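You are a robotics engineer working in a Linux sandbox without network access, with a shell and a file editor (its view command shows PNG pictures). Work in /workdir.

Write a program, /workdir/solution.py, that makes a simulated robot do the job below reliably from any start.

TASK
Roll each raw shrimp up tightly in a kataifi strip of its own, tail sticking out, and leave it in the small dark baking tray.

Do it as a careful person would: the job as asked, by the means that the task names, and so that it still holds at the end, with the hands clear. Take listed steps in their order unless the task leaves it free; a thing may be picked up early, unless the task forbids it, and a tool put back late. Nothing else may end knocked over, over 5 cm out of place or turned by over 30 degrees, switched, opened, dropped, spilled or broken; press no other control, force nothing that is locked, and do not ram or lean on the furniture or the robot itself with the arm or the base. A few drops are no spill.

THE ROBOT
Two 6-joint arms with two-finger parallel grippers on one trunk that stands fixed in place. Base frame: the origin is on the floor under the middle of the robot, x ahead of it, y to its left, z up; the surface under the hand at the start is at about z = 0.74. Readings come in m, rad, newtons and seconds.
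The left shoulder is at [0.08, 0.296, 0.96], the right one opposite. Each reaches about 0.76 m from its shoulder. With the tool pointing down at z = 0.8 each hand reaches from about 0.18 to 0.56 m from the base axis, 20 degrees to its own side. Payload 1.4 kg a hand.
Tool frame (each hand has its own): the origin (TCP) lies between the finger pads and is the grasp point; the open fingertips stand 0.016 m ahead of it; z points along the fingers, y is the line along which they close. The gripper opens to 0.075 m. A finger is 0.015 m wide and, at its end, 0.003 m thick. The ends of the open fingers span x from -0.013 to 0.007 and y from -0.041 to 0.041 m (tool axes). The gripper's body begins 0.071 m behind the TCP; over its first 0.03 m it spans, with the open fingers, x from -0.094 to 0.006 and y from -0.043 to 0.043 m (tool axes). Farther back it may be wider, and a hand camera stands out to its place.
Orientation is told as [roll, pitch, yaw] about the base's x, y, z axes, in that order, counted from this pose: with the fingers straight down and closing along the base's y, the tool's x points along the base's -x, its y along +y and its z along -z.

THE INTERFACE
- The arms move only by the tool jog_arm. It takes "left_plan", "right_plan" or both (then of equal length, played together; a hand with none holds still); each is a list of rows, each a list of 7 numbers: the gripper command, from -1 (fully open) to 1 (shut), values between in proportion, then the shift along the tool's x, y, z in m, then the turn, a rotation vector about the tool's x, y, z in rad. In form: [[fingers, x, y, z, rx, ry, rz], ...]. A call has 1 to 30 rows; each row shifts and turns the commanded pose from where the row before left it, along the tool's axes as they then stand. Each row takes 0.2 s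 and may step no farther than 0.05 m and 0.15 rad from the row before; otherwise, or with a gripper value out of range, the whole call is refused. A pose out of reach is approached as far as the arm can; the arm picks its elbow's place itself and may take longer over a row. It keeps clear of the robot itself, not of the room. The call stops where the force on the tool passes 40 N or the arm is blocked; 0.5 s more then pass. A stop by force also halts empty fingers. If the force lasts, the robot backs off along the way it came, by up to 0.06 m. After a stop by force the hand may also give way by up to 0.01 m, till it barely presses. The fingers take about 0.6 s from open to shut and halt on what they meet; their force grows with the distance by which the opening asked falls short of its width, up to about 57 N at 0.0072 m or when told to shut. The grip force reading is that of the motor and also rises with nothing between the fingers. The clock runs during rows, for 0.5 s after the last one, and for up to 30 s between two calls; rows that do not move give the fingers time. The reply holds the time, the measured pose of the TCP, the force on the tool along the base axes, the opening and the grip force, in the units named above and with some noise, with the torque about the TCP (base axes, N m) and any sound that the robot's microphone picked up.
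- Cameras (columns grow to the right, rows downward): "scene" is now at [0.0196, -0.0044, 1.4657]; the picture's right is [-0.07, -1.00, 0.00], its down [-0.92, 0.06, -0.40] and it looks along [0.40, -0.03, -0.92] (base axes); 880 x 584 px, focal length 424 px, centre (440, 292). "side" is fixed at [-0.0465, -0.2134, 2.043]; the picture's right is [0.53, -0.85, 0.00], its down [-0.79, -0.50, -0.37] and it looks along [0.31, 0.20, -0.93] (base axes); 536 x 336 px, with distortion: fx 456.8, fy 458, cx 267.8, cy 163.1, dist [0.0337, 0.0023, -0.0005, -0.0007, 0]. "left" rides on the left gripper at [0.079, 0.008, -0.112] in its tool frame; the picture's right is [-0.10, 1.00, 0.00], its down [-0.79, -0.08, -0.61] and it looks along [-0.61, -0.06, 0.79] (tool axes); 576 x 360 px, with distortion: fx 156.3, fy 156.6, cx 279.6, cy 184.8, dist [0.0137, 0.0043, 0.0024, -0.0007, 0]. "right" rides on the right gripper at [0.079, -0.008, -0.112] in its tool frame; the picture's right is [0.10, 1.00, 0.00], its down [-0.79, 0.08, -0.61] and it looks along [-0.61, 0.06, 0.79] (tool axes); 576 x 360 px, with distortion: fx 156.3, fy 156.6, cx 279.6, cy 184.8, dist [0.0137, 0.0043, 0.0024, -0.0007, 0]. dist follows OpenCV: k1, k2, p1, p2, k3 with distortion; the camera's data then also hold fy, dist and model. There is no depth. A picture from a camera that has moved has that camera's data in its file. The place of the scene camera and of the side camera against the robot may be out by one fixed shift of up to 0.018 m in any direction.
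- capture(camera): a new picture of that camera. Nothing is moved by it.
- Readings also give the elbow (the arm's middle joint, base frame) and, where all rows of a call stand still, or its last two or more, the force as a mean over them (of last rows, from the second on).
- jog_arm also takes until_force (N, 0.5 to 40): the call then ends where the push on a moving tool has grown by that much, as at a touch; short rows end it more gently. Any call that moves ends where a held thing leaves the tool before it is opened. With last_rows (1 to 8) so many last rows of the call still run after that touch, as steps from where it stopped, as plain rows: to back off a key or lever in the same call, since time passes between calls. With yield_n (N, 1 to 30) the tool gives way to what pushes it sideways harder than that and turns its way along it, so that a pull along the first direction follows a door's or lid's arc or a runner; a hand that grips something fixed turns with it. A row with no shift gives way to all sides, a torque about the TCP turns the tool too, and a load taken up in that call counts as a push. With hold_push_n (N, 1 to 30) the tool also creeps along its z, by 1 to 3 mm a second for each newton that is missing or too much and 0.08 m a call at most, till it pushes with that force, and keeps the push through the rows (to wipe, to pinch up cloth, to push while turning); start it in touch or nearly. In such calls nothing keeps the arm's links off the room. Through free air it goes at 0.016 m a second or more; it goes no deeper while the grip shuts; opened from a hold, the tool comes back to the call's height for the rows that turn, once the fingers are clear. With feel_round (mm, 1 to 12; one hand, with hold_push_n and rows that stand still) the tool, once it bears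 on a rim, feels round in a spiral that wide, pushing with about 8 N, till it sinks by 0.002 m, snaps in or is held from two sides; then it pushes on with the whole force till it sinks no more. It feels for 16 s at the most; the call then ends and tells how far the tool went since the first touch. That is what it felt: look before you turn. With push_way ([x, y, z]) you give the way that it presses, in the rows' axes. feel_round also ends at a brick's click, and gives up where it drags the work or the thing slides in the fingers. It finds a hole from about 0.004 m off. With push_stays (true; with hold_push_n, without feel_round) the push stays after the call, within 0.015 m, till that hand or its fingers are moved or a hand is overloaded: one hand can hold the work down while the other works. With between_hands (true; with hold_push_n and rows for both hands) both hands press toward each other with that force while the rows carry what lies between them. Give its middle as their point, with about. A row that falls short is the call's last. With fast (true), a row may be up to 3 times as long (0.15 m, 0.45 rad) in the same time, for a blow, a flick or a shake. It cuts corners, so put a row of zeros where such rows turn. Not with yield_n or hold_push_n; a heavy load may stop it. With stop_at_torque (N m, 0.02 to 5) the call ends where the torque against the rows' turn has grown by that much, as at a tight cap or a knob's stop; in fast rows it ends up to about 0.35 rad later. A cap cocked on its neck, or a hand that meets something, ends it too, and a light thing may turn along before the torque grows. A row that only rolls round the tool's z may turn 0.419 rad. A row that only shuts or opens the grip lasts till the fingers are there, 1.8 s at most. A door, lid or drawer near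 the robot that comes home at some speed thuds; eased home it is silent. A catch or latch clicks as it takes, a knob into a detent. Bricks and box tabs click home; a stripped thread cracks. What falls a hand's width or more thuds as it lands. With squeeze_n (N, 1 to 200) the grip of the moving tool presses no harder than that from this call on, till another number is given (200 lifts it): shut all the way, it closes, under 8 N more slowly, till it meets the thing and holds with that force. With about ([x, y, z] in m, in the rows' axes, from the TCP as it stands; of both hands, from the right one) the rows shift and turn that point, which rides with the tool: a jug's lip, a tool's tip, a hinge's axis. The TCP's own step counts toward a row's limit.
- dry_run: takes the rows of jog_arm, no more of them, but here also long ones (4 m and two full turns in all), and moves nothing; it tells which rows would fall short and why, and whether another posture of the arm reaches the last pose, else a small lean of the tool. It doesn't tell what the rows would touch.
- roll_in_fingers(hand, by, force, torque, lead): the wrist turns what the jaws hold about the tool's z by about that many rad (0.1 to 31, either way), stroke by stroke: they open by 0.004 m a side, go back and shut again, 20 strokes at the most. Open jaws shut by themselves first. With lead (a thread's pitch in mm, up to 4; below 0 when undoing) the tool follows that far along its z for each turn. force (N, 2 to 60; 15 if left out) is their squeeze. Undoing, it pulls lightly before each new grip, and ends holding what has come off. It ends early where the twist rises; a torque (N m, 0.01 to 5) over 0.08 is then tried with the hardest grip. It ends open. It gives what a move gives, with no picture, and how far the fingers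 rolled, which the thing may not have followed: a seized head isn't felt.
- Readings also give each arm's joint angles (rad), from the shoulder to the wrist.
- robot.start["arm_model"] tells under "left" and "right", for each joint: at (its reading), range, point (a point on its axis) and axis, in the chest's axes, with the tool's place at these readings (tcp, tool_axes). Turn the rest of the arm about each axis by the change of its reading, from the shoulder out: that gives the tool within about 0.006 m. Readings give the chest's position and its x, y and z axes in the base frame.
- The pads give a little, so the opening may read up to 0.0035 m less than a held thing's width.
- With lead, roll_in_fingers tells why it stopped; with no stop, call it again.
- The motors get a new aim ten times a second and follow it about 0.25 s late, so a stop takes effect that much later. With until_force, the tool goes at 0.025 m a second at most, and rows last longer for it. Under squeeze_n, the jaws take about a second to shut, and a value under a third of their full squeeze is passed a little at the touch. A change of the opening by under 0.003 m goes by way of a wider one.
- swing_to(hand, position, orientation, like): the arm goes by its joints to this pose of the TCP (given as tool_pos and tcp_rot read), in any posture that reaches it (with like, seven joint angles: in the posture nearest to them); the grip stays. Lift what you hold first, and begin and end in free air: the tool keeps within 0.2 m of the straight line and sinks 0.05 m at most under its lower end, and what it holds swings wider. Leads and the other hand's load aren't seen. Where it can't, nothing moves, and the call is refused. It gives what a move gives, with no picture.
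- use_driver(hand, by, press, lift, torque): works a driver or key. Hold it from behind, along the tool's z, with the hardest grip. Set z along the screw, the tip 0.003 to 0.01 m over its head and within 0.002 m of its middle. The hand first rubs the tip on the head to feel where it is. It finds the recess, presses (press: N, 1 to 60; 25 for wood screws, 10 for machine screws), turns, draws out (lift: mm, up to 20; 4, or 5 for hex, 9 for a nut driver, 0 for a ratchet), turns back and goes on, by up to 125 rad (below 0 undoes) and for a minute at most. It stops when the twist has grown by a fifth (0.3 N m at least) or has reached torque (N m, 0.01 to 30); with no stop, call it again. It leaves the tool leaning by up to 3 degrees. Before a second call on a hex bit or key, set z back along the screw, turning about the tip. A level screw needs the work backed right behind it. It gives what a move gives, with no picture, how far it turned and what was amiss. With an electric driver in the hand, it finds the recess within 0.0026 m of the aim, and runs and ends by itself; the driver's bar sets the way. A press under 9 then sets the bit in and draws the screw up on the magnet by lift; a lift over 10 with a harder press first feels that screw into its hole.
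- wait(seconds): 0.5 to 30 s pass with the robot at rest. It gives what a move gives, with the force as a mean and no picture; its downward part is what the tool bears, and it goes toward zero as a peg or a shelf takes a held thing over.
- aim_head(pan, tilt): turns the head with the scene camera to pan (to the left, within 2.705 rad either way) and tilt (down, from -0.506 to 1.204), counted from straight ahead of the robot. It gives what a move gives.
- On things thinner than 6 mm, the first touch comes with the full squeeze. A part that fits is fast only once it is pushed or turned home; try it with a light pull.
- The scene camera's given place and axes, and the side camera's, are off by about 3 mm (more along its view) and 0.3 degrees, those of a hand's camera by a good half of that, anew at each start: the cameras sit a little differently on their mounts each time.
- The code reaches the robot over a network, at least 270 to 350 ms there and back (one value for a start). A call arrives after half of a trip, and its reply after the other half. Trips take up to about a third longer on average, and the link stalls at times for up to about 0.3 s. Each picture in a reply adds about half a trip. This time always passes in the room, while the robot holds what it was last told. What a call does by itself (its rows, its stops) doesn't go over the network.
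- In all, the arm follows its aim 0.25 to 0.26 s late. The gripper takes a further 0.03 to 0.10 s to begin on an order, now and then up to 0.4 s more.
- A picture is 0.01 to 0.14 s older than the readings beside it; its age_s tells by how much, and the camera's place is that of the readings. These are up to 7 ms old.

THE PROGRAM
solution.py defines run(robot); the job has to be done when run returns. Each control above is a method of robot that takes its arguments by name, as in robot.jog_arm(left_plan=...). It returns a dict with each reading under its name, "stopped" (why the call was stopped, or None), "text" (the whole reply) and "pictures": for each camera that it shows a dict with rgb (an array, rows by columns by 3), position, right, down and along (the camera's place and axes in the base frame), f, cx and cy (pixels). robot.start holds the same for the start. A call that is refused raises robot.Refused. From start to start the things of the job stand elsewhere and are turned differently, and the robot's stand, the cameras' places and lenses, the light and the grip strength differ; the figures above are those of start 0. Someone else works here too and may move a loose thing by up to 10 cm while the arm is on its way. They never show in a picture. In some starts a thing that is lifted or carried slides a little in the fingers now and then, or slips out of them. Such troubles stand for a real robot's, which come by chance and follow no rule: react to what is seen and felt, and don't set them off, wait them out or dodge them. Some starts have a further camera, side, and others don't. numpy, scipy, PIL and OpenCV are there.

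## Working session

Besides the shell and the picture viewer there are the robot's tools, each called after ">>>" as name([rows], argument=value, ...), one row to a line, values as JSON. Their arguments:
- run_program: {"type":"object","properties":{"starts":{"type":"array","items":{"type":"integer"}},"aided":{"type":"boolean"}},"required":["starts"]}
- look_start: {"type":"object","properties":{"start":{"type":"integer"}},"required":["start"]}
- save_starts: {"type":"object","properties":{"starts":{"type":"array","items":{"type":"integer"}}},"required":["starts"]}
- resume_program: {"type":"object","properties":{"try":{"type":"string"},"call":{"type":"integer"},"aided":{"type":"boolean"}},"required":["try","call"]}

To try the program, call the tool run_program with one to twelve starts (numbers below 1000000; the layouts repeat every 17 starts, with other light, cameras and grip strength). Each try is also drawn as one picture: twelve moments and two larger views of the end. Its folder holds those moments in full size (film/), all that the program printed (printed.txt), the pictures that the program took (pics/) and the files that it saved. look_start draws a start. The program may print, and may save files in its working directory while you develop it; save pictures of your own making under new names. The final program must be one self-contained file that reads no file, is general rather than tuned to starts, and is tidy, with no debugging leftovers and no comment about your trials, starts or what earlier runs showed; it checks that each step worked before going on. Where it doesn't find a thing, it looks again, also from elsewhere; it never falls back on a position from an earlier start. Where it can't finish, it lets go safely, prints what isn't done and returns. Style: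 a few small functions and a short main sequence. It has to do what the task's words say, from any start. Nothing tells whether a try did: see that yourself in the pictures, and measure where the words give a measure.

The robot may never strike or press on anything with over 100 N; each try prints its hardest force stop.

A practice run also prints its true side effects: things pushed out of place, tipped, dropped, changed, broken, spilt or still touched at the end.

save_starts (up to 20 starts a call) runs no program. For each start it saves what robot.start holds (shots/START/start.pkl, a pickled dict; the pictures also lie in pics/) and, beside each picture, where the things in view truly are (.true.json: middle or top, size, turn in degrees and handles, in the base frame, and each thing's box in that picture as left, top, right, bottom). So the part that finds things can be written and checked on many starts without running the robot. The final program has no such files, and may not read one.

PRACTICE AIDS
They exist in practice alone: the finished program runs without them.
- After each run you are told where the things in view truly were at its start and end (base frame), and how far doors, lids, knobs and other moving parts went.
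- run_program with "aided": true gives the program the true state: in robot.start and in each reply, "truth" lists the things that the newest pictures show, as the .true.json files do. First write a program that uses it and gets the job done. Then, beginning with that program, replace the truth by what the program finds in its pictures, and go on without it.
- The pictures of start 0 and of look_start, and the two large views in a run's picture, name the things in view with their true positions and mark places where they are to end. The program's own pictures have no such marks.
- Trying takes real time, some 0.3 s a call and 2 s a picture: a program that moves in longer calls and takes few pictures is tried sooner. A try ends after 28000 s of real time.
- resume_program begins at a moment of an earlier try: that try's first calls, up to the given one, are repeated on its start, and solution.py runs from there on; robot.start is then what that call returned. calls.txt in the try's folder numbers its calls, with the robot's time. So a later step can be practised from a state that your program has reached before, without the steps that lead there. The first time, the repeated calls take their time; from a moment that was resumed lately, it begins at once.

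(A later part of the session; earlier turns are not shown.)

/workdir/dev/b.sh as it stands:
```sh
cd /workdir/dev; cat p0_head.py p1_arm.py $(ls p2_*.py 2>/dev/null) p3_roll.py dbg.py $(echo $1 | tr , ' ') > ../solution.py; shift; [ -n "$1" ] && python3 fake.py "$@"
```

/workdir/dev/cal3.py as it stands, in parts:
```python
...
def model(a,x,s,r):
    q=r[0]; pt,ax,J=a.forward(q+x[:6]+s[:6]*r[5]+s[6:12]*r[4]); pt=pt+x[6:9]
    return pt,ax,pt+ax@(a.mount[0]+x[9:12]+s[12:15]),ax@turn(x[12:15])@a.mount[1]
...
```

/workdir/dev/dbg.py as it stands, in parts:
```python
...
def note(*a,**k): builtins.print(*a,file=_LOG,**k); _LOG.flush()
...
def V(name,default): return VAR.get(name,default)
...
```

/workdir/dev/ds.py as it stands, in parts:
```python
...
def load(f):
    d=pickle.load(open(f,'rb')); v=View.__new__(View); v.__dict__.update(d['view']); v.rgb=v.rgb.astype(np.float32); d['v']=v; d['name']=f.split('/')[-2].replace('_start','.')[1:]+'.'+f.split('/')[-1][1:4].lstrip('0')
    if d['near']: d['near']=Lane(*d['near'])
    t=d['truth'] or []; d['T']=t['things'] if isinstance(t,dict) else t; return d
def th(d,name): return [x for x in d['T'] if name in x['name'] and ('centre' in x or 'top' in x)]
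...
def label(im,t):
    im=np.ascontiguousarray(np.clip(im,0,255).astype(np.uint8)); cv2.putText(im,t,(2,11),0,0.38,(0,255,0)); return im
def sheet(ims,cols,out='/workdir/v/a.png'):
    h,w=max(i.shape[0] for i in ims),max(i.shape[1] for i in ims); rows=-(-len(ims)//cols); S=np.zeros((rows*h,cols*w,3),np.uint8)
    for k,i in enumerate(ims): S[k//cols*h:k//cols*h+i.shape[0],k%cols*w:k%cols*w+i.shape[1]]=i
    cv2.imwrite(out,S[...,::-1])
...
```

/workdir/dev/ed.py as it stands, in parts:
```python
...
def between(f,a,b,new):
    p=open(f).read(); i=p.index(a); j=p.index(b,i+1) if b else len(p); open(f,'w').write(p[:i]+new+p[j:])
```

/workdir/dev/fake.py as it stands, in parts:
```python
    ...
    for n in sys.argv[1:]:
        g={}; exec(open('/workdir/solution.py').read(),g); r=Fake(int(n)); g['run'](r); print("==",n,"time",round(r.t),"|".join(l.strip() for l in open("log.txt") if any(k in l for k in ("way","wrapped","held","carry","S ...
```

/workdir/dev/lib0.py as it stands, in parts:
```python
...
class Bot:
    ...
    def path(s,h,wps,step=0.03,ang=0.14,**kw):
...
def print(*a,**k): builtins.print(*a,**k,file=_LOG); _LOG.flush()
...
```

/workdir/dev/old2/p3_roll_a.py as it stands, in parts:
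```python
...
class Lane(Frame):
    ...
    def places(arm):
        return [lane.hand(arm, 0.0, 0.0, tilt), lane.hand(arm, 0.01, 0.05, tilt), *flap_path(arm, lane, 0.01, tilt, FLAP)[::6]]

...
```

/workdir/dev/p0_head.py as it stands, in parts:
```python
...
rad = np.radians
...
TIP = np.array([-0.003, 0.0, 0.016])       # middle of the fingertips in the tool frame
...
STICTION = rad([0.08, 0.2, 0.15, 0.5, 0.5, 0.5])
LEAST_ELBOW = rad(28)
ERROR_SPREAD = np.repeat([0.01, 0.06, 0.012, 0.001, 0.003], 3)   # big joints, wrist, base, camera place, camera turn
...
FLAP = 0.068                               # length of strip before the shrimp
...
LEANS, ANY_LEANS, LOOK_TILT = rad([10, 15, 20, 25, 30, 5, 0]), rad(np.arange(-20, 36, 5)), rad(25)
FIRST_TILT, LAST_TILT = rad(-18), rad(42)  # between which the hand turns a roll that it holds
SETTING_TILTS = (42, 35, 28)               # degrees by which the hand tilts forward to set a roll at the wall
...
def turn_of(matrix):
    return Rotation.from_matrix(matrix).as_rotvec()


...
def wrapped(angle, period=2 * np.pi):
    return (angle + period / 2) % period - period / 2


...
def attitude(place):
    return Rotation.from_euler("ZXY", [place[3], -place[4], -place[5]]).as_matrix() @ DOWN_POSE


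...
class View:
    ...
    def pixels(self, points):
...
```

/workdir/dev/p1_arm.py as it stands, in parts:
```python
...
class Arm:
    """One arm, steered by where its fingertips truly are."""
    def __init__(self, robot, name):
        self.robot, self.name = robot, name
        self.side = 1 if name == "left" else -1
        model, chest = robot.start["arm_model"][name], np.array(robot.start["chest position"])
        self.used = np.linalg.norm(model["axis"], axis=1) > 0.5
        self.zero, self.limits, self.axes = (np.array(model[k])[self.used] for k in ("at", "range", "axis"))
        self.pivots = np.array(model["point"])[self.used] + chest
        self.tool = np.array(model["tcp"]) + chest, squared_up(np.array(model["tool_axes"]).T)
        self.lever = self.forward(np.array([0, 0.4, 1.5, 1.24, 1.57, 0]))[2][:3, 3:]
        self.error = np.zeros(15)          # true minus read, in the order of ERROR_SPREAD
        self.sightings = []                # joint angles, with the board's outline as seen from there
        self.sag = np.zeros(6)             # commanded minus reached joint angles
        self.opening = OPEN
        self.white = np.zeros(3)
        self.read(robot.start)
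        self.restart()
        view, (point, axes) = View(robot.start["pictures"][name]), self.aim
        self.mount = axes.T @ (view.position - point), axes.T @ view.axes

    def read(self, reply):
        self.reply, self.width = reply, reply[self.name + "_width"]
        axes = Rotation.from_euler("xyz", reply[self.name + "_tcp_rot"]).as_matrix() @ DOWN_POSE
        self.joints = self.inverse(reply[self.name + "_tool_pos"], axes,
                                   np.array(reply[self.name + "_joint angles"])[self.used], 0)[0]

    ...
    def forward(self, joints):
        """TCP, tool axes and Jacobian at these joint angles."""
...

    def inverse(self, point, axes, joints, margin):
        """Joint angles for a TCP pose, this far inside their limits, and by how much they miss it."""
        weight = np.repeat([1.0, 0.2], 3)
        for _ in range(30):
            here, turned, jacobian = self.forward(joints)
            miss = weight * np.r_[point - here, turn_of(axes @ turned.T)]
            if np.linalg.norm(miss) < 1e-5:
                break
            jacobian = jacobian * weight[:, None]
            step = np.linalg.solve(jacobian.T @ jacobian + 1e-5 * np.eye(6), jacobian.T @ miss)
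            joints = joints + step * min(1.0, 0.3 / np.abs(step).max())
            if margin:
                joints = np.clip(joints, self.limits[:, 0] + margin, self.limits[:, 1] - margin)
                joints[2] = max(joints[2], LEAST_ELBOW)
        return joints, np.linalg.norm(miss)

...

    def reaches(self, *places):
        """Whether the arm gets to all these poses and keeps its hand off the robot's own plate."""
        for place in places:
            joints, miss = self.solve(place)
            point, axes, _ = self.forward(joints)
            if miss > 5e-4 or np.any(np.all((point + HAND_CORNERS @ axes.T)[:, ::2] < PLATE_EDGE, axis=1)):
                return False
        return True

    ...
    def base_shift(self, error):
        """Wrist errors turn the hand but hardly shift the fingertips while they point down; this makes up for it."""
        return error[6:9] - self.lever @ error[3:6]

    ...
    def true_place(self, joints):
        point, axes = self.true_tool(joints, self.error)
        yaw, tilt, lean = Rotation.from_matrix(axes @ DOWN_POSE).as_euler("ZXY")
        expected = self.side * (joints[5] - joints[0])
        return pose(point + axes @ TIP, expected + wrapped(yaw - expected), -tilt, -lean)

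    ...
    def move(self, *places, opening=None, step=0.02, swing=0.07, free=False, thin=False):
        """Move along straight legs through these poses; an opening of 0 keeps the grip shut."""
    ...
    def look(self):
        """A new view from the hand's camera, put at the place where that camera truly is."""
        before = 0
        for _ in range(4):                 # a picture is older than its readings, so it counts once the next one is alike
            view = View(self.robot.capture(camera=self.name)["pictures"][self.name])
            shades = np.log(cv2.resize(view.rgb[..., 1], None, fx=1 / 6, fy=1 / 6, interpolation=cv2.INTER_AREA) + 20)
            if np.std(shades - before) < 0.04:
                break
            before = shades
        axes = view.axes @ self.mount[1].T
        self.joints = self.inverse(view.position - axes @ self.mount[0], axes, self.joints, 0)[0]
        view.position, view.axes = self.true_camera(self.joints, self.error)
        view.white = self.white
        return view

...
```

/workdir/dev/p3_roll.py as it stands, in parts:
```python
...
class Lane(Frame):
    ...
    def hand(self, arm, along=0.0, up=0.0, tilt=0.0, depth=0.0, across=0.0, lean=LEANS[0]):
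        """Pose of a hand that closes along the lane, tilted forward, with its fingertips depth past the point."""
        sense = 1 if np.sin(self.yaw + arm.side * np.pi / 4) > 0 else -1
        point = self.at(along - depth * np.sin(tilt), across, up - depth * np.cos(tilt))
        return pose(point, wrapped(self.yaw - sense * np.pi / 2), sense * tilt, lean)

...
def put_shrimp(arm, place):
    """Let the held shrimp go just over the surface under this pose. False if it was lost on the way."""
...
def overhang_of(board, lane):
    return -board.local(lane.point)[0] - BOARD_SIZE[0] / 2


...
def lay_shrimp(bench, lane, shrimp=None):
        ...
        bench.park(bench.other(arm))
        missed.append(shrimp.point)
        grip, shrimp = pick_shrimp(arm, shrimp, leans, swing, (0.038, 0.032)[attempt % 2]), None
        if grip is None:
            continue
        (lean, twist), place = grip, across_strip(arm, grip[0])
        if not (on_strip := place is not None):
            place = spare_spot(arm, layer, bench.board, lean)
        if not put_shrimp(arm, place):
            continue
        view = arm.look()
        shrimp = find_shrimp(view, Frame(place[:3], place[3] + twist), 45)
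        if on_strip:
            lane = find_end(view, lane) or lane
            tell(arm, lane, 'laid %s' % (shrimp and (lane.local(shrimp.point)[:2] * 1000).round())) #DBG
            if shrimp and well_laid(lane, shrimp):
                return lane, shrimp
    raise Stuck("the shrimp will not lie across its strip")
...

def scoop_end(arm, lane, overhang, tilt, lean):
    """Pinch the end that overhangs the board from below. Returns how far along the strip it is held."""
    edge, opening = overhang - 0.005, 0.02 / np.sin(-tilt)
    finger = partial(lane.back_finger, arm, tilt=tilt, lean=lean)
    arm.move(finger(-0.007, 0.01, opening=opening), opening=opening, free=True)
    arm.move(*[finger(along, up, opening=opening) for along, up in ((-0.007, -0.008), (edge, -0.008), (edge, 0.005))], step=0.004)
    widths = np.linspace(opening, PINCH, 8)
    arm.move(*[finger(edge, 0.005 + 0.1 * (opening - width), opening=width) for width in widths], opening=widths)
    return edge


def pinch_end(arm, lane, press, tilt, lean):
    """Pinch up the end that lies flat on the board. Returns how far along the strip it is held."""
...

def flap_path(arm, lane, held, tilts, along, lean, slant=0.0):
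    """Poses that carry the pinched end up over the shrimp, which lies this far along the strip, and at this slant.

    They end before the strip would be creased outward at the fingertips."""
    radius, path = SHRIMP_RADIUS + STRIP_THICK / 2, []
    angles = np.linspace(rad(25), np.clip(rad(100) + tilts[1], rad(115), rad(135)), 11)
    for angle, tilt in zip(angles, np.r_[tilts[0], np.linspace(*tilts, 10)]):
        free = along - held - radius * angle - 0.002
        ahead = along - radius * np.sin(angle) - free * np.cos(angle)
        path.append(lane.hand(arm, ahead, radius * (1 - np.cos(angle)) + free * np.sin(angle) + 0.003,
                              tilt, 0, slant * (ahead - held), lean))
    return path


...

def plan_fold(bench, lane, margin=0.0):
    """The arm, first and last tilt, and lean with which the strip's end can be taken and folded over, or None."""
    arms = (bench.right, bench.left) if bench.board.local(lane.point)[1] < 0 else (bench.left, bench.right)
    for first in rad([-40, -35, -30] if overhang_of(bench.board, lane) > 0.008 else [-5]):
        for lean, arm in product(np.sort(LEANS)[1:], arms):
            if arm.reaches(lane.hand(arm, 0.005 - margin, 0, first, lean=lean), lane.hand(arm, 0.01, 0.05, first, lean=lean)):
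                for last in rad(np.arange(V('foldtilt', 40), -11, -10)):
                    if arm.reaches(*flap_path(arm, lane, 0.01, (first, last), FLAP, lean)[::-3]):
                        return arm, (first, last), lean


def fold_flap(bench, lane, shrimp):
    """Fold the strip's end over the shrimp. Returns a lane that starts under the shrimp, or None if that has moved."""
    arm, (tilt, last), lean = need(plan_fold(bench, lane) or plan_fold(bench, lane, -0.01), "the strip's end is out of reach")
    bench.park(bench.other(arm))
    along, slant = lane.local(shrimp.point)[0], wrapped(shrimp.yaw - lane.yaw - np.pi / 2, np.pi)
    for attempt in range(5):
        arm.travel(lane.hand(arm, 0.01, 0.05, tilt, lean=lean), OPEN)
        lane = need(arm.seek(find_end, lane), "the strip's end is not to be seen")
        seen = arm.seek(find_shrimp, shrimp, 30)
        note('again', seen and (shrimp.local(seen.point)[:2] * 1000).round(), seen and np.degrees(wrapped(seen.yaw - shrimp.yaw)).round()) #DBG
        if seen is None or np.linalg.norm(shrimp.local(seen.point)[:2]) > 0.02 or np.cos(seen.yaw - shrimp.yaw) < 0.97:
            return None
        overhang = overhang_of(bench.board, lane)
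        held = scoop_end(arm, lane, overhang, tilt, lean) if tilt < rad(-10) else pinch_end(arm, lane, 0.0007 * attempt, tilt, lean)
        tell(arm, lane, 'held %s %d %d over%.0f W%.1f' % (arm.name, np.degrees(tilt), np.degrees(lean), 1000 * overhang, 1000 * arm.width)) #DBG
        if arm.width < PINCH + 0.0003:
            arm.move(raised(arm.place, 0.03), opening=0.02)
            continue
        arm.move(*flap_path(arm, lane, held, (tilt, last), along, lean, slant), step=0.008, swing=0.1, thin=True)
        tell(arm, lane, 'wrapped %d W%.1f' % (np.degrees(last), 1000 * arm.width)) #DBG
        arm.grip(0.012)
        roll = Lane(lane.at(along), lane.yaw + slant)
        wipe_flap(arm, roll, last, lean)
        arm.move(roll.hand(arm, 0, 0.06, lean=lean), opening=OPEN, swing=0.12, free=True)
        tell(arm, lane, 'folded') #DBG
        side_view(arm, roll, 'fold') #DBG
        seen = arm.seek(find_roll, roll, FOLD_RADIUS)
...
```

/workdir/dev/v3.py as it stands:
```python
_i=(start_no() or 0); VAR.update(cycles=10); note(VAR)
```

View /workdir/runs/047_start17/film.png

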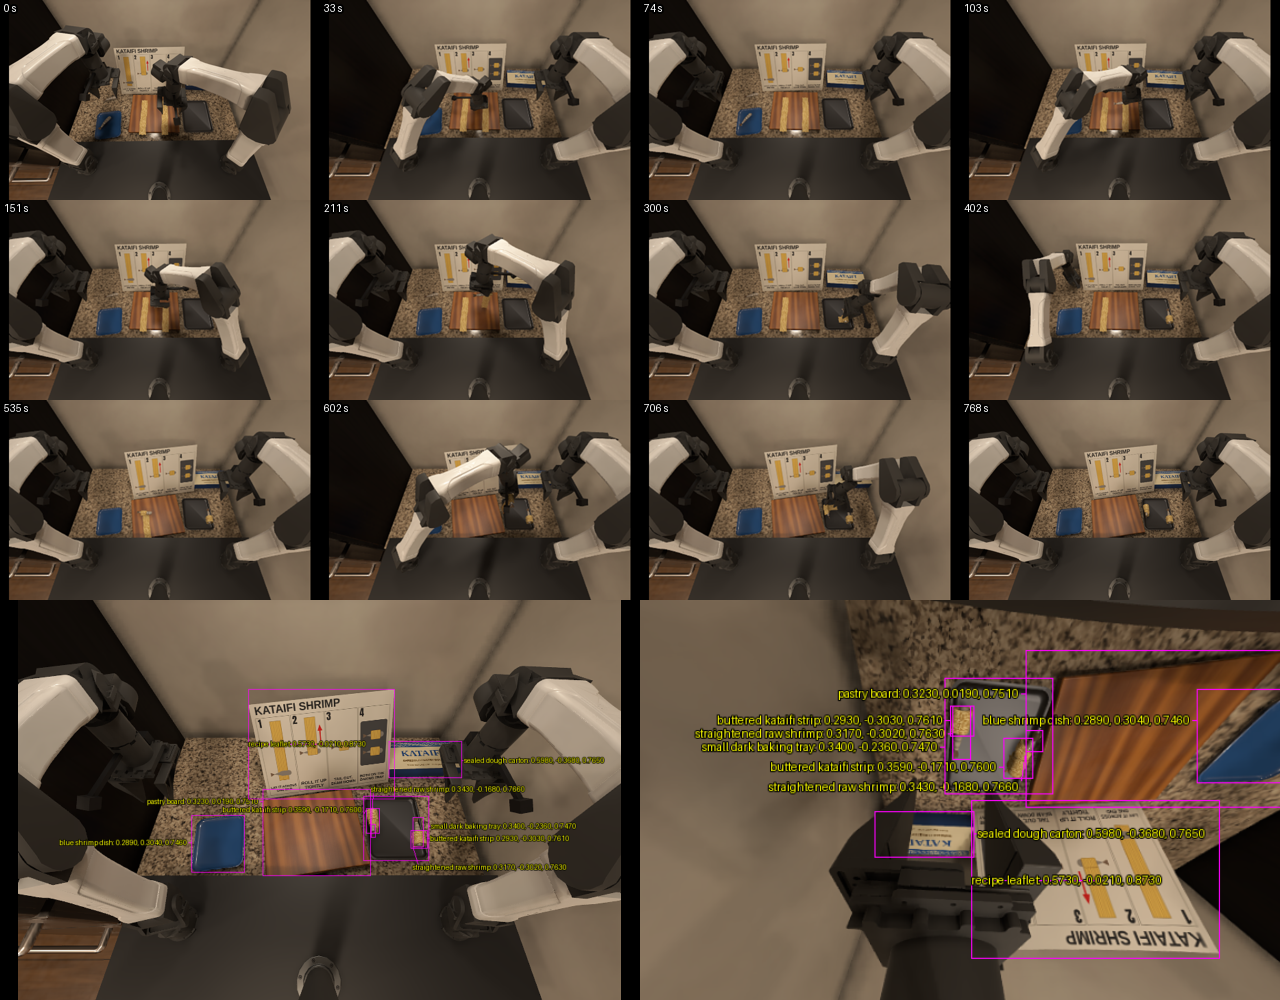

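```bash
cd /workdir/dev; cat > folds.py <<'E'
import sys,glob,re
rows=[]
for run in sys.argv[1:]:
    for d in glob.glob(f'/workdir/runs/{run}_start*'):
        L=open(d+'/log.txt').read().split('\n'); cur=None
        for l in L:
            g=lambda l:re.search(r'a(\d+) r(\d+) o(-?\d+) L(-?\d+)',l)
            if l.startswith('held'):
                m=re.match(r'held (\w)\w+ (-?\d+) (-?\d+) over(-?\d+) W([\d.]+) w\d+ tip(-?\d+),(-?\d+) s(-?\d+)',l)
                if m: cur=[d.split('/')[-1].replace('start',''),'%s %3s/%2s ov%s tip%s s%s L%s'%(m[1],m[2],m[3],max(int(m[4]),0),m[6],m[8],g(l)[4])]; rows.append(cur)
            elif cur and l.startswith('wrapped') and g(l): cur.append('last%s a%s r%s L%s'%(l.split()[1],*g(l).group(1,2,4)))
            elif cur and l.startswith(('folded','pinched')) and g(l): cur.append(l[:1]+' %s/%s/%s'%g(l).group(1,2,4))
            elif cur and l.startswith('c w'):
                m=re.search(r'z(\d+) a(\d+) L(-?\d+)',l)
                if m: cur.append('W z%s a%s k%.0f'%(m[1],m[2],230-int(m[3])-int(m[2])/57.3*11.5))
                cur=None
for r in sorted(rows,key=lambda r:(r[1][2:5],r[2].split()[0] if len(r)>2 else '')): print(' | '.join(r))
E
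python3 folds.py 042 047; grep -h -A12 leaflet /workdir/shots/0/pics/*scene*.true.json | tr -d ' \n' | cut -c1-600
```

```text
047_13 | l  -5/10 ov0 tip30 s73 L166
047_20 | l  -5/ 5 ov0 tip9 s78 L164
047_5 | r  -5/20 ov0 tip10 s71 L163
042_4 | r  -5/ 5 ov0 tip10 s87 L160 | last40 a215 r29 L160 | f 265/12/160 | p 279/13/160 | W z13 a314 k14
042_20 | r  -5/ 5 ov0 tip9 s77 L164 | last40 a207 r33 L164 | f 273/19/164 | p 296/14/159 | W z15 a346 k11
042_26 | r  -5/ 5 ov0 tip10 s64 L162 | last40 a202 r39 L160 | f 287/17/160 | p 299/16/159 | W z13 a318 k15
042_8 | r  -5/ 5 ov0 tip9 s76 L162 | last40 a203 r30 L162 | f 270/15/162 | p 272/13/161 | W z13 a300 k10
042_22 | r  -5/ 5 ov0 tip10 s76 L165 | last40 a204 r31 L165 | f 286/15/164 | p 295/13/161 | W z13 a323 k15
042_3 | r  -5/ 5 ov0 tip11 s80 L160 | last40 a195 r40 L160 | f 291/21/160 | p 302/16/157 | W z13 a323 k11
042_17 | r  -5/ 5 ov0 tip9 s79 L160 | last40 a190 r31 L160 | f 242/15/160 | p 237/15/159 | W z13 a300 k23
042_0 | r  -5/ 5 ov0 tip11 s70 L162 | last40 a209 r35 L162 | f 285/18/162 | p 290/16/157 | W z12 a308 k12
047_9 | r  -5/ 5 ov0 tip9 s67 L162 | last40 a208 r34 L162 | f 292/16/162 | p 294/14/155 | W z13 a318 k15
047_9 | l  -5/10 ov0 tip9 s50 L169 | last40 a119 r54 L101 | f 115/114/90 | W z18 a142 k194
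047_17 | r  -5/ 5 ov0 tip9 s79 L161 | last40 a209 r26 L160 | f 237/11/160 | p 252/11/163 | W z13 a306 k13
047_17 | l  -5/ 5 ov0 tip11 s73 L162 | last40 a185 r32 L159 | f 263/22/162 | p 268/14/159 | p 280/12/158 | W z13 a282 k33
047_13 | l  -5/10 ov0 tip2 s82 L154 | last40 a125 r25 L138 | f 94/35/98 | p 97/41/98 | p 99/36/98 | p 97/30/85 | p 99/33/84
047_13 | l  -5/ 5 ov0 tip9 s68 L161 | last40 a198 r30 L162 | f 286/19/162 | p 300/14/157 | p 285/11/138 | W z17 a314 k32
047_8 | r  -5/ 5 ov0 tip7 s73 L164 | last40 a197 r20 L165 | f 180/9/165 | p 182/22/168 | W z12 a266 k20
047_8 | r  -5/14 ov0 tip9 s76 L163 | last40 a201 r33 L162 | f 282/20/163 | p 300/16/155 | p 292/17/161 | W z13 a304 k20
047_27 | r  -5/ 5 ov0 tip10 s82 L160 | last40 a209 r33 L161 | f 275/17/161 | p 282/14/158 | W z15 a338 k14
047_27 | l  -5/ 5 ov0 tip11 s80 L161 | last40 a204 r23 L161 | f 278/15/160 | p 281/13/159 | p 282/14/157 | W z18 a341 k14
047_20 | r  -5/ 5 ov0 tip8 s77 L163 | last40 a206 r33 L161 | f 283/18/163 | p 297/14/158 | W z15 a348 k10
047_20 | l  -5/ 5 ov0 tip10 s76 L164 | last40 a210 r28 L164 | f 261/16/164 | p 265/12/165 | p 285/12/150 | W z13 a313 k15
047_5 | r  -5/ 5 ov0 tip11 s67 L163 | last40 a205 r31 L163 | f 280/17/162 | p 282/15/163 | W z12 a307 k17
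047_5 | r  -5/20 ov0 tip10 s70 L163 | last40 a199 r37 L162 | f 300/21/154 | p 299/20/154 | p 290/19/155 | W z12 a304 k21
047_21 | r  -5/ 5 ov0 tip10 s66 L163 | last40 a198 r28 L163 | f 270/16/162 | p 278/11/162 | W z11 a285 k18
047_21 | l  -5/ 5 ov0 tip8 s66 L161 | last40 a199 r33 L160 | f 273/19/160 | p 289/14/155 | p 284/12/144 | W z19 a337 k17
047_19 | l -40/ 5 ov20 tip17 s70 L159 | last0 a181 r52 L157 | f 283/28/150 | p 282/24/145 | p 284/27/141 | W z15 a302 k34
047_24 | l -40/ 5 ov16 tip13 s63 L160 | last10 a187 r54 L154 | f 261/25/159 | p 289/26/151 | p 291/26/135 | W z17 a307 k35
047_18 | r -40/ 5 ov14 tip9 s68 L162 | last10 a187 r44 L158 | f 272/19/162 | p 282/15/156 | W z13 a318 k17
047_18 | l -40/ 5 ov18 tip14 s70 L166 | last10 a183 r47 L162 | f 284/19/163 | p 299/17/160 | p 318/13/147 | W z15 a335 k21
042_7 | r -40/ 5 ov19 tip15 s84 L162 | last20 a196 r42 L161 | f 279/25/160 | p 291/21/154 | W z18 a313 k19
042_2 | r -40/ 5 ov18 tip14 s81 L158 | last20 a198 r50 L155 | f 290/24/156 | p 294/22/148 | W z14 a303 k21
042_28 | r -40/ 5 ov18 tip13 s70 L157 | last20 a203 r46 L155 | f 285/25/157 | p 293/23/151 | W z14 a308 k22
042_19 | r -40/ 5 ov19 tip15 s68 L159 | last20 a201 r40 L159 | f 263/27/158 | p 292/21/158 | W z15 a311 k19
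047_24 | r -40/ 5 ov19 tip16 s67 L158 | last20 a190 r46 L157 | f 288/19/158 | p 301/17/154 | W z15 a317 k18
047_19 | r -40/ 5 ov18 tip14 s67 L159 | last20 a189 r40 L159 | f 259/19/159 | p 290/18/160 | W z14 a312 k14
047_6 | r -40/10 ov20 tip16 s68 L165 | last29 a207 r42 L166 | f 294/25/166 | p 295/21/158 | W z17 a323 k16
047_6 | r -40/25 ov15 tip14 s68 L162 | last29 a202 r48 L158 | f 287/22/161 | p 294/19/158 | p 260/11/141 | W z12 a220 k58
{"time_s":0.0,"things":[{"name":"smalldarkbakingtray","top":[0.34,-0.235,0.744],"size":[0.156,0.196],"yaw":-90.0},{"name":"butteredkataifistrip","centre":[0.333,0.093,0.763],"corners":[[0.449,0.074,0.763],[0.449,0.109,0.763],[0.219,0.114,0.761],[0.218,0.074,0.761]],"top_z":0.763,"own_corners":[[0.219,0.114,0.761],[0.218,0.074,0.761],[0.449,0.074,0.763],[0.449,0.109,0.763]],"lies_open":1.0,"box":[356,234,381,353]},{"name":"butteredkataifistrip","centre":[0.331,-0.037,0.763],"corners":[[0.445,-0.058,0.763],[0.448,-0.019,0.763],[0.216,-0.017,0.761],[0.217,-0.054,0.761]],"top_z":0.763,"own_corners
```

```bash
cd /workdir/dev; mkdir -p old6; cp p*.py dbg.py old6/; cat > /tmp/e.py <<'E'
import sys; sys.path.insert(0,'/workdir/dev'); from ed import *
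between('p1_arm.py','    def inverse(self','    def reaches(self','''    def inverse(self, point, axes, joints, low=-np.inf, high=np.inf):
        """Joint angles within these bounds for a TCP pose, and by how much they miss it. The attitude gives way first."""
        weight = np.repeat([1.0, 0.05], 3)
        for _ in range(30):
            here, turned, jacobian = self.forward(joints)
            miss = weight * np.r_[point - here, turn_of(axes @ turned.T)]
            jacobian = jacobian * weight[:, None]
            jacobian = jacobian * np.where(miss @ jacobian > 0, joints < high, joints > low)
            step = np.linalg.solve(jacobian.T @ jacobian + 1e-6 * np.eye(6), miss @ jacobian)
            if (longest := np.abs(step).max()) < 1e-4:
                break
            joints = np.clip(joints + step * min(1.0, 0.3 / longest), low, high)
        return joints, np.linalg.norm(miss)

    def solve(self, place, seed=None):
        """Joint readings that bring the fingertips to this pose, and by how much they miss it."""
        if seed is None:
            swing = -self.side * np.arctan2(*(place[:3] - self.pivots[0])[1::-1])
            seed = np.array([swing, 0.6, 1.5, 0.9, 1.5, wrapped(self.side * place[3] + swing)])
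        axes, offset = attitude(place), self.error[:6]
        joints, miss = self.inverse(place[:3] - axes @ TIP - self.base_shift(self.error), axes,
                                    np.clip(seed, *self.limits) + offset, *(self.limits + offset))
        return joints - offset, miss

''')
sub('p1_arm.py','''        self.zero, self.limits, self.axes = (np.array(model[k])[self.used] for k in ("at", "range", "axis"))
''','''        self.zero, ranges, self.axes = (np.array(model[k])[self.used] for k in ("at", "range", "axis"))
        self.limits = np.array([ranges[:, 0] + JOINT_MARGIN, ranges[:, 1] - JOINT_MARGIN])
        self.limits[0, 2] = LEAST_ELBOW
''')
sub('p1_arm.py','''        self.joints = self.inverse(reply[self.name + "_tool_pos"], axes,
                                   np.array(reply[self.name + "_joint angles"])[self.used], 0)[0]''','''        self.joints = self.inverse(reply[self.name + "_tool_pos"], axes, np.array(reply[self.name + "_joint angles"])[self.used])[0]''')
sub('p1_arm.py','axes, self.joints, 0)[0]','axes, self.joints)[0]')
sub('p0_head.py','LEAST_ELBOW = rad(28)','JOINT_MARGIN, LEAST_ELBOW = rad(3), rad(28)')
# the fold
sub('p3_roll.py','''def scoop_end(arm, lane, overhang, tilt, lean):
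    """Pinch the end that overhangs the board from below. Returns how far along the strip it is held."""
    edge, opening = overhang - 0.005, 0.02 / np.sin(-tilt)''','''def scoop_end(arm, lane, edge, tilt, lean):
    """Pinch the end that overhangs the board from below, this far along it, and bend it up. Returns where it is held."""
    opening = 0.02 / np.sin(-tilt)''')
sub('p3_roll.py','''for width in widths], opening=widths)
    return edge
''','''for width in widths], opening=widths)
    arm.move(lane.hand(arm, edge + 0.002, 0.007, rad(V('hook', 5)), lean=lean), swing=0.1, thin=True)
    return edge
''')
sub('p3_roll.py','def flap_path(arm, lane, held, tilts, along, lean, slant=0.0):','def flap_path(arm, lane, held, last_tilt, along, lean, slant=0.0):')
sub('p3_roll.py','rad(100) + tilts[1], rad(115)','rad(100) + last_tilt, rad(115)')
sub('p3_roll.py','np.r_[tilts[0], np.linspace(*tilts, 10)]','np.r_[PINCH_TILT, np.linspace(PINCH_TILT, last_tilt, 10)]')
between('p3_roll.py','def plan_fold(','def fold_flap(','''def plan_fold(bench, lane, margin=0.0):
    """The arm, first and last tilt, and lean with which the strip's end is best taken and folded over, or None."""
    firsts = rad([-40, -35, -30]) if overhang_of(bench.board, lane) > 0.008 else [PINCH_TILT]
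    starts = [(arm, first, lean) for first, lean, arm in product(firsts, np.sort(LEANS)[1:], (bench.right, bench.left))
              if arm.reaches(lane.hand(arm, 0.005 - margin, 0, first, lean=lean), lane.hand(arm, 0.01, 0.05, first, lean=lean))]
    return next(((arm, (first, last), lean) for last, (arm, first, lean) in product(rad(np.arange(40, -11, -10)), starts)
                 if arm.reaches(*flap_path(arm, lane, 0.01, last, FLAP, lean)[::-3])), None)


''')
sub('p3_roll.py','''        held = scoop_end(arm, lane, overhang, tilt, lean) if tilt < rad(-10) else pinch_end(arm, lane, 0.0007 * attempt, tilt, lean)
''','''        if tilt < PINCH_TILT:
            held = scoop_end(arm, lane, min(overhang - 0.005, V('edge', 0.011) + 0.002 * attempt), tilt, lean)
        else:
            held = pinch_end(arm, lane, 0.0007 * attempt, tilt, lean)
''')
sub('p3_roll.py','flap_path(arm, lane, held, (tilt, last), along','flap_path(arm, lane, held, last, along')
sub('p0_head.py','FIRST_TILT, LAST_TILT =','PINCH_TILT = rad(-5)                       # of a hand that takes the strip\'s end off the board\nFIRST_TILT, LAST_TILT =')
sub('p3_roll.py','''        if not put_shrimp(arm, place):
''','''        if arm.place[0] > place[0]:        # come back first, clear of what stands behind the board
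            arm.move(np.r_[place[0], arm.place[1:]], step=0.03, free=True)
        if not put_shrimp(arm, place):
''')
E
python3 /tmp/e.py; cat >> dbg.py <<'E'
_CL=open('calls.log','w'); _play=Arm.play
def _logged(a,rows,**o):
    ok=_play(a,rows,**o); p=a.true_place(a.joints)
    builtins.print('%.1f %s n%d'%(a.robot.t,a.name[0],len(rows)),(p[:3]*1000).round(1),np.degrees(p[3:]).round(),'q',np.degrees(a.joints).round(),'F',np.round(a.reply[a.name+'_wrist_force']),'w%.1f'%(1000*a.width),'' if ok else 'STOP',file=_CL); _CL.flush(); return ok
Arm.play=_logged
_move=Arm.move
def _checked(a,*places,**k):
    ok=_move(a,*places,**k)
    if ok:
        d=a.true_place(a.goal)-places[-1]; d[3]=wrapped(d[3])
        if np.linalg.norm(d[:3])>0.002 or np.abs(d[3:]).max()>0.06: note('FAR %s'%a.name[0],(d[:3]*1000).round(),np.degrees(d[3:]).round())
    return ok
Arm.move=_checked
E
cat >> stub.py <<'E'
_cal=calibrate
def calibrate(arm,board,strips):
    r=_cal(arm,board,strips); g=np.random.default_rng(int(board.point[0]*1e4)+arm.side+int(os.environ.get('SEED',0)))
    if os.environ.get('SEED'): arm.error[3:6]=rad(g.choice([-6,6],3)); arm.error[6:8]=g.normal(0,0.004,2)
    return r
E
sed -i 's/for k in ("way","wrapped"/for k in ("FAR","way","wrapped"/' fake.py; time sh b.sh v3.py,stub.py $(seq 0 16)
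```

```text
== 0 time 351 way -1 t48|held R -5 5 over-215 W20|wrapped 40 W20|c R [-10  0 42 10]|held L -5 5 over-215 W20|wrapped 40 W20|c L [-10 -20 -10 10]|c R [-5 0 42 10]  
== 1 time 394 way 1 t50|held R -40 14 over17 W20|wrapped 20 W20|c R [-15  0 42 10]|held L -40 20 over16 W20|wrapped 20 W20|c L [-15  0  5 10]|c R [-15 -20 42 10]  
== 2 time 397 way 1 t48|held R -40 25 over16 W20|wrapped 29 W20|c R [-15  0 42 10]|held R -40 29 over16 W20|wrapped 29 W20|c L [-15  0 20 10]|c R [-15  0 42 10]|FAR r [-19  9 -16] [-2 -2 -5]  
== 3 time 357 way -1 t51|held R -5 5 over-214 W20|wrapped 40 W20|c R [-10  0 42 10]|held L -5 5 over-214 W20|wrapped 40 W20|c L [-10 -20 -10 10]|c R [-5 0 42 10]  
== 4 time 359 way -1 t49|held R -5 5 over-215 W20|wrapped 40 W20|c R [-10  0 42 10]|held L -5 5 over-215 W20|wrapped 40 W20|c L [-10 -20 -10 10]|c R [-5 0 42 10]  
== 5 time 383 way -1 t51|held R -5 5 over-215 W20|wrapped 40 W20|c R [-10  0 42 10]|FAR r [ -8 -5 -10] [-0 -2 -1]|held R -5 14 over-214 W20|wrapped 40 W20|c L [ -5 -35 -10 15]|c R [-10  0 42 10]  
== 6 time 387 way 1 t47|held R -35 5 over16 W20|wrapped 29 W20|c R [-15  0 42 10]|held L -35 25 over16 W20|wrapped 40 W20|c L [-15  0  5 10]|c R [-15  0 42 10]  
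== 7 time 391 way 1 t49|held R -40 10 over15 W20|wrapped 29 W20|c R [-15  0 42 10]|held R -40 20 over16 W20|FAR r [ 4 3 -2] [0 1 1]|wrapped 29 W20|c L [-15  0  5 10]|c R [-15  0 42 10]|FAR r [-18  9 -16] [-1 -2 -5]  
== 8 time 379 way -1 t48|held R -5 5 over-214 W20|wrapped 40 W20|c R [-5 0 42 10]|held R -5 14 over-214 W20|wrapped 40 W20|c L [ -5 -35 -10 15]|c R [-15  0 42 10]  
== 9 time 385 way -1 t49|held R -5 5 over-214 W20|wrapped 40 W20|c R [-5 0 42 10]|held R -5 14 over-213 W20|wrapped 40 W20|c L [ -5 -35 -10 15]|c R [-15  0 42 10]  
== 10 time 364 way -1 t51|held R -5 5 over-214 W20|wrapped 40 W20|c R [-10  0 42 10]|held R -5 5 over-214 W20|wrapped 40 W20|c L [-10 -35 -10 10]|c R [-15  0 42 10]  
== 11 time 388 way 1 t50|held R -40 14 over15 W20|wrapped 29 W20|c R [-15  0 42 10]|held L -35 20 over15 W20|wrapped 40 W20|c L [-15  0  5 10]|c R [-15  0 42 10]  
== 12 time 358 way 1 t47|held L -40 14 over15 W20|wrapped 29 W20|c R [-15  0 42 10]|held L -40 5 over16 W20|wrapped 29 W20|c L [-15  0 -10 10]|c R [-15 -20 42 10]  
== 13 time 343 way -1 t47|held L -5 5 over-214 W20|wrapped 40 W20|c R [-5 0 42 15]|held L -5 5 over-215 W20|wrapped 40 W20|c L [-10 -20 -10 10]|c R [-5 0 42 15]  
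== 14 time 361 way -1 t51|held R -5 5 over-214 W20|wrapped 40 W20|c R [-10  0 42 10]|held L -5 5 over-214 W20|wrapped 40 W20|c L [-10 -35 -10 10]|c R [-15  0 42 10]  
== 15 time 375 way 1 t48|held R -40 20 over17 W20|wrapped 29 W20|c R [-15  0 42 10]|held L -40 14 over16 W20|wrapped 29 W20|c L [-15  0 -10 10]|FAR l [ 1 -2 -0] [0 0 0]|c R [-15 -35 42 10]  
== 16 time 362 way -1 t48|held R -5 5 over-214 W20|wrapped 40 W20|c R [-15  0 42 10]|held R -5 5 over-214 W20|wrapped 40 W20|c L [-15 -35 -10 10]|c R [-10  0 42 10]  
real	0m38.635s
user	0m38.357s
sys	0m0.235s
```

```bash
cd /workdir/dev; cat > moved.py <<'E'
import sys,glob,pickle,numpy as np
for run in sys.argv[1:]:
  for d in sorted(glob.glob(f'/workdir/runs/{run}_start*')):
    last={}; out=[]; first=None; picked=False
    for f in sorted(glob.glob(d+'/d*.pkl')):
        x=pickle.load(open(f,'rb')); t=x.get('truth')
        if not t: continue
        t=t['things'] if isinstance(t,dict) else t
        for o in t:
            n=o['name']
            if 'centre' not in o or 'strip' in n: continue
            c=np.array(o['centre'])
            if 'raw' in n:
                if c[2]>0.76 or c[1]<0.1: continue
                L=last.setdefault('sh',[])
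                if len(L)<2 and all(np.linalg.norm(c-p)>0.02 for p in L) and x['t']<20: L.append(c)
                elif L and min(np.linalg.norm(c-p) for p in L)>0.02: out.append('shrimp %s@%.0f %s'%(f[-12:-4],x['t'],(1000*min(np.linalg.norm(c-p) for p in L)).round())); L.append(c)
                continue
            if n in last and np.linalg.norm(c-last[n])>0.015: out.append('%s %s@%.0f %s'%(n.split()[-1],f[-12:-4],x['t'],((c-last[n])[:2]*1000).round()))
            last[n]=c
    if out: print(d.split('/')[-1],out[:4])
E
python3 moved.py 036 037 038 039 040 041 042 047 2>&1 | cut -c1-200
```

```text
037_start19 ['shrimp 10_scene@152 66.0']
038_start18 ['shrimp 4_shrimp@80 96.0']
038_start20 ['shrimp 4_shrimp@79 57.0']
038_start27 ['shrimp 4_shrimp@78 89.0']
038_start28 ['shrimp 05_scene@108 78.0']
039_start18 ['tray 064_wall@658 [-2. 19.]']
039_start26 ['shrimp 05_scene@115 35.0', 'shrimp 09_scene@190 94.0']
039_start36 ['tray 056_wall@582 [-5. 31.]']
039_start40 ['tray 044_wall@521 [-19.   2.]']
040_start51 ['shrimp 32_scene@392 89.0', 'shrimp 34_scene@429 108.0']
040_start53 ['tray 044_wall@579 [ 41. -21.]']
040_start64 ['tray 018_wall@254 [ -5. -16.]']
040_start65 ['tray 019_wall@257 [ 5. 24.]']
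041_start35 ['shrimp 4_shrimp@89 84.0']
047_start17 ['shrimp 29_scene@381 107.0', 'shrimp 1_shrimp@424 83.0', 'board 1_shrimp@424 [-16.  -3.]', 'leaflet 1_shrimp@424 [-88. -85.]']
047_start24 ['shrimp 4_shrimp@85 57.0', 'shrimp 06_scene@120 23.0', 'tray 046_wall@640 [ -6. -35.]']
```

```bash
cd /workdir/runs; grep -h -c "^pick" 04[0-27]_start*/log.txt | paste -sd+ | bc; grep "^pick" 04[0-27]_start*/log.txt | grep -v "w2[01]\.[0-9] w2[01]\.[0-9]\|w19\.. w19" | cut -c1-120; cat ../dev/over.py | head -30; ls 047_start17/d02[6-9]* 047_start17/d03[0-2]*
```

```text
040_start51/log.txt:pick left [-78.   0.  10.] floor -5.8 z7.7 w0.0 w0.0
041_start3/log.txt:pick left [94.  0. 10.] floor -0.2 z7.9 w23.0 w0.0
042_start3/log.txt:pick left [-99.   0.  10.] floor -1.0 z5.6 w21.1 STOP left stopped in row 7 (left hand): the held thi
047_start17/log.txt:pick left [-75.   0.  10.] floor -5.9 z6.6 w0.0 w0.0
047_start17/log.txt:pick left [-94.   0.  10.] floor -1.0 z5.2 w17.4 w17.4
047_start20/log.txt:pick left [95.  0. 10.] floor -0.2 z7.3 w24.1 w0.0
047_start20/log.txt:pick left [95.  0. 10.] floor 0.1 z8.0 w23.8 w0.0
047_start20/log.txt:pick left [95.  0. 10.] floor -0.3 z6.1 w24.1 w20.7
047_start24/log.txt:pick left [-27.   0.  10.] floor -7.9 z6.9 w21.2 STOP left stopped in row 7 (left hand): the held th
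047_start24/log.txt:pick right [-2.  0. 10.] floor 1.0 z4.7 w20.9 STOP right stopped in row 7 (right hand): the held thi
047_start6/log.txt:pick left [-73.   0.  15.] floor -1.0 z6.2 w16.9 w16.9
047_start6/log.txt:pick left [-88.   0.  10.] floor -1.0 z5.1 w16.9 w16.9
047_start9/log.txt:pick left [-102.    0.   10.] floor -1.0 z6.0 w16.3 w16.3
047_start9/log.txt:pick left [-93.   0.  10.] floor -1.0 z6.3 w18.2 w18.2
047_start9/log.txt:pick left [-90.   0.  10.] floor -1.0 z5.7 w18.0 w18.0
047_start9/log.txt:pick right [90.  0. 10.] floor -1.0 z6.0 w18.5 w18.5
from ds import *
ims=[]
for a in sys.argv[2:]:
    s,n=a.split('.'); f=glob.glob('/workdir/runs/%s_start%s/d%03d_*.pkl'%(sys.argv[1],s,int(n)))[0]; d=load(f); v=d['v']; im=np.ascontiguousarray(np.clip(v.rgb*1.15,0,255).astype(np.uint8))
    P=lambda p: tuple(v.pixels(np.array(p)).round().astype(int).tolist())
    if d['near']: cv2.circle(im,P(d['near'].point),3,(255,0,0),1)
    if d['found']: cv2.circle(im,P(d['found'][0]),4,(0,255,0),1)
    for t in th(d,'strip'):
        for c in t['own_corners']: cv2.circle(im,P(c),2,(0,0,255),-1)
    print(a,v.position*1000,d['near'] and d['near'].point*1000,d['found'] and d['found'][0]*1000,d['t'])
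    ims.append(label(im,d['name']+f[f.rindex('_'):-4]))
sheet(ims,2)
047_start17/d027_scene.pkl
047_start17/d028_shrimp.pkl
047_start17/d029_scene.pkl
047_start17/d030_shrimp.pkl
047_start17/d031_shrimp.pkl
047_start17/d032_end.pklbash: bc: command not found
```

```bash
cd /workdir/dev; grep -h "^pick" ../runs/04[0-27]_start*/log.txt | wc -l; ls ../runs/040_start51/d03[01]*; grep -n "^pick" -A2 ../runs/047_start6/log.txt | head -9 | cut -c1-110; ls ../runs/047_start20/*shrimp.pkl | tr '\n' ' ' | sed 's/..\/runs\/047_start20\///g'; cat > shr.py <<'E'
from ds import *
ims=[]
for a in sys.argv[1:]:
    r,s,n=a.split('.'); f=glob.glob('/workdir/runs/%s_start%s/d%03d_*.pkl'%(r,s,int(n)))[0]; d=load(f); v=d['v']; im=np.ascontiguousarray(np.clip(v.rgb*1.15,0,255).astype(np.uint8))
    P=lambda p: tuple(v.pixels(np.array(p)).round().astype(int).tolist())
    p,y=d['found']; h=np.array([np.cos(y),np.sin(y),0]); up=np.array([0,0,0.0105])
    cv2.circle(im,P(p+up),3,(0,255,0),1); cv2.line(im,P(p+up+0.0265*h),P(p+up-0.0685*h),(0,255,0),1)
    t=min(th(d,'raw'),key=lambda t:np.linalg.norm(t['centre']-p)); g=np.array(t['centre'])+0.021*np.array([np.cos(np.radians(t['yaw'])),np.sin(np.radians(t['yaw'])),0])
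    print(a,'found',(p*1000).round(),round(np.degrees(y)),'true',(g*1000).round(),t['yaw'],'across %.0f along %.0f'%(1000*np.cross(h,g-p)[2],1000*h@(g-p)))
    c=P(p); ims.append(label(cv2.resize(im[max(c[1]-90,0):c[1]+90,c[0]-144:c[0]+144],(576,360)),a))
sheet(ims,2)
E
python3 shr.py 047.17.28 040.51.31
```

```text
129
../runs/040_start51/d030_scene.pkl
../runs/040_start51/d031_shrimp.pkl
5:pick left [-88.   0.  10.] floor -0.5 z6.6 w20.5 w20.5
6-z-1.4 F2 s-1,5,12.0 n230 | z47.6 F0 s2,9,13.0 n230
7-laid [ 83. -11.] w74 tip72,63 s76,12,13 y14 a79 r76 o-18 L156,-16,1
8:pick left [-73.   0.  15.] floor -1.0 z6.2 w16.9 w16.9
9-z1.0 F1 s-3,26,18.0 n230 | z49.3 F-1 s-3,26,13.0 n230
10-laid [64.  7.] w75 tip65,62 s63,27,13 y0 a77 r65 o-31 L167,-30,1
11:pick left [-88.   0.  10.] floor -1.0 z5.1 w16.9 w16.9
12-z-1.9 F1 s-4,23,16.0 n230 | z46.2 F-1 s-2,20,14.0 n230
13-laid [68.  1.] w75 tip66,59 s65,25,14 y0 a76 r67 o-29 L165,-28,1
d004_shrimp.pkl d005_shrimp.pkl d008_shrimp.pkl d026_shrimp.pkl d028_shrimp.pkl d030_shrimp.pkl d031_shrimp.pkl d034_shrimp.pkl d036_shrimp.pkl 047.17.28 found [488. 313. 743.] 285 true [478. 308. 750.] -76.0 across -10 along 2
040.51.31 found [485. 316. 743.] 282 true [478. 308. 750.] -76.0 across -8 along 6
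```

View /workdir/v/a.png

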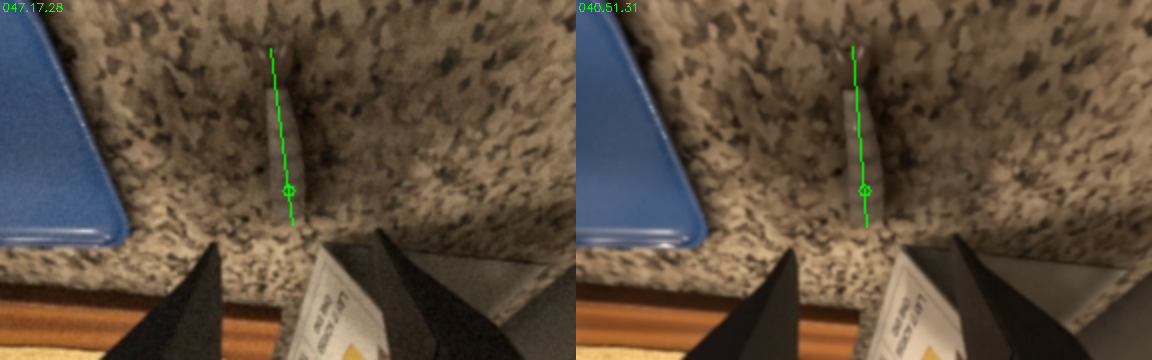

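```bash
cd /workdir/dev; cat ds.py; head -3 ../runs/047_start17/log.txt; head -3 ../runs/040_start51/log.txt; ls ../runs/047_start6/*shrimp.pkl | head -8 | tr '\n' ' ' | sed 's/..\/runs\/047_start6\///g'
```

```text
import pickle,glob,sys,numpy as np,cv2
G={}
def code(*files):
    src=''.join(open('/workdir/dev/'+f).read() for f in files); src='\n'.join(l for l in src.split('\n') if '#DBG' not in l or '#DBG2' in l); exec(src,G); return G
code('p0_head.py','p1_arm.py','p2_see.py','p3_roll.py'); globals().update({k:v for k,v in G.items() if not k.startswith('__')})
np.set_printoptions(precision=1,suppress=True,linewidth=200)
def load(f):
    d=pickle.load(open(f,'rb')); v=View.__new__(View); v.__dict__.update(d['view']); v.rgb=v.rgb.astype(np.float32); d['v']=v; d['name']=f.split('/')[-2].replace('_start','.')[1:]+'.'+f.split('/')[-1][1:4].lstrip('0')
    if d['near']: d['near']=Lane(*d['near'])
    t=d['truth'] or []; d['T']=t['things'] if isinstance(t,dict) else t; return d
def th(d,name): return [x for x in d['T'] if name in x['name'] and ('centre' in x or 'top' in x)]
def files(pat,tag): return sorted(glob.glob(f'/workdir/runs/{pat}/d*_{tag}.pkl'))
def label(im,t):
    im=np.ascontiguousarray(np.clip(im,0,255).astype(np.uint8)); cv2.putText(im,t,(2,11),0,0.38,(0,255,0)); return im
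def sheet(ims,cols,out='/workdir/v/a.png'):
    h,w=max(i.shape[0] for i in ims),max(i.shape[1] for i in ims); rows=-(-len(ims)//cols); S=np.zeros((rows*h,cols*w,3),np.uint8)
    for k,i in enumerate(ims): S[k//cols*h:k//cols*h+i.shape[0],k%cols*w:k%cols*w+i.shape[1]]=i
    cv2.imwrite(out,S[...,::-1])
def lane_pic(d,along=(-0.04,0.07),across=(-0.05,0.05),up=0.013,cell=0.0006,gain=1.3):
    n=d['near']; return label(d['v'].colours(grid(Frame(n.at(up=up),n.yaw),along,across,cell)).transpose(1,0,2)[::-1]*gain,d['name'])
def grip_point(t): return np.array(t['centre'])+0.021*heading(rad(t['yaw']))
def ends(t): c=np.array(t['own_corners']); return np.array([c[:2].mean(0),c[2:].mean(0)])
def true_board(d):
    b=th(d,'board'); return Frame([*b[0]['centre'][:2],BOARD_Z],wrapped(rad(b[0]['yaw']+90),np.pi)) if b else None
_W={}
def white_for(f,arm):
    key=(f.rsplit('/',1)[0],arm)
    if key not in _W:
        ws=[]
        for g in sorted(glob.glob(key[0]+'/d*_*.pkl')):
            if 'scene' in g: continue
            d=load(g)
            if d['arm']==arm and (g.endswith('end.pkl') or g.endswith('roll.pkl')) and d['near'].point[2]>0.755:
                c=d['v'].colours(grid(d['near'],(0.09,0.14) if g.endswith('end.pkl') else (0.03,0.07),(-0.008,0.008),0.002)).reshape(-1,3); ws.append(np.median(tint_of(c),0)-STRIP_TINT)
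            if len(ws)>=8: break
        _W[key]=np.median(sorted(ws,key=lambda w:abs(w[0]-0.21)+abs(w[1]-0.3)+0.2*abs(w[2]-4.45))[:2],0) if ws else np.array([0.21,0.29,4.5])
    return _W[key]
def loadw(f):
    d=load(f)
    if not hasattr(d['v'],'white') or not np.any(d['v'].white): d['v'].white=white_for(f,d['arm'])
    return d
{'cycles': 10}
cal left 564 [-0.8 -0.   0.2  0.6 -1.1  0.9] [ 6.9  0.2 -0.6] high 3.1 [0.19 0.27 4.41]
cal right 551 [-0.5 -0.1  0.1 -0.6  0.7  1.1] [ 5.5  3.8 -0.8] high 1.6 [0.22 0.31 4.39]
{'flap': 0.076, 'press': 0.003, 'cycles': 10}
cal left 589 [-0.7  0.   0.2  0.6 -0.6  0.5] [ 7.8  5.1 -0.5] high 1.7 [0.2  0.27 4.48]
cal right 564 [-0.6 -0.1  0.1 -0.7  0.6  1.3] [ 3.1  4.7 -0.6] high 3.6 [0.2  0.29 4.46]
d004_shrimp.pkl d005_shrimp.pkl d006_shrimp.pkl d007_shrimp.pkl d008_shrimp.pkl d010_shrimp.pkl d011_shrimp.pkl d013_shrimp.pkl 
```

```bash
cd /workdir/dev; sed -i 's/^sheet(ims,2)/sheet(ims,3)/; s/(576,360)/(432,270)/' shr.py; ls ../runs/047_start17/*shrimp.pkl | tail -7 | tr '\n' ' ' | sed 's/..\/runs\/047_start17\///g'; echo; python3 shr.py 047.6.5 047.6.7 047.6.8 047.6.11 047.17.35 047.17.37 2>&1 | tail -7
```

```text
d030_shrimp.pkl d031_shrimp.pkl d034_shrimp.pkl d035_shrimp.pkl d037_shrimp.pkl d038_shrimp.pkl d041_shrimp.pkl 
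047.6.5 found [428. 242. 743.] 446 true [429. 235. 755.] 86.0 across -2 along -7
047.6.7 found [427. 236. 743.] 272 true [429. 235. 755.] 86.0 across 3 along 2
047.6.8 found [ 353. -148.  764.] 287 true [ 345. -126.  775.] 106.0 across -1 along -24
047.6.11 found [ 335. -132.  764.] 272 true [ 333. -112.  775.] 92.0 across -1 along -20
047.17.35 found [360. 145. 764.] 86 true [348. 117. 770.] -93.0 across 10 along -29
047.17.37 found [360. 145. 764.] 86 true [348. 117. 770.] -93.0 across 10 along -29
```

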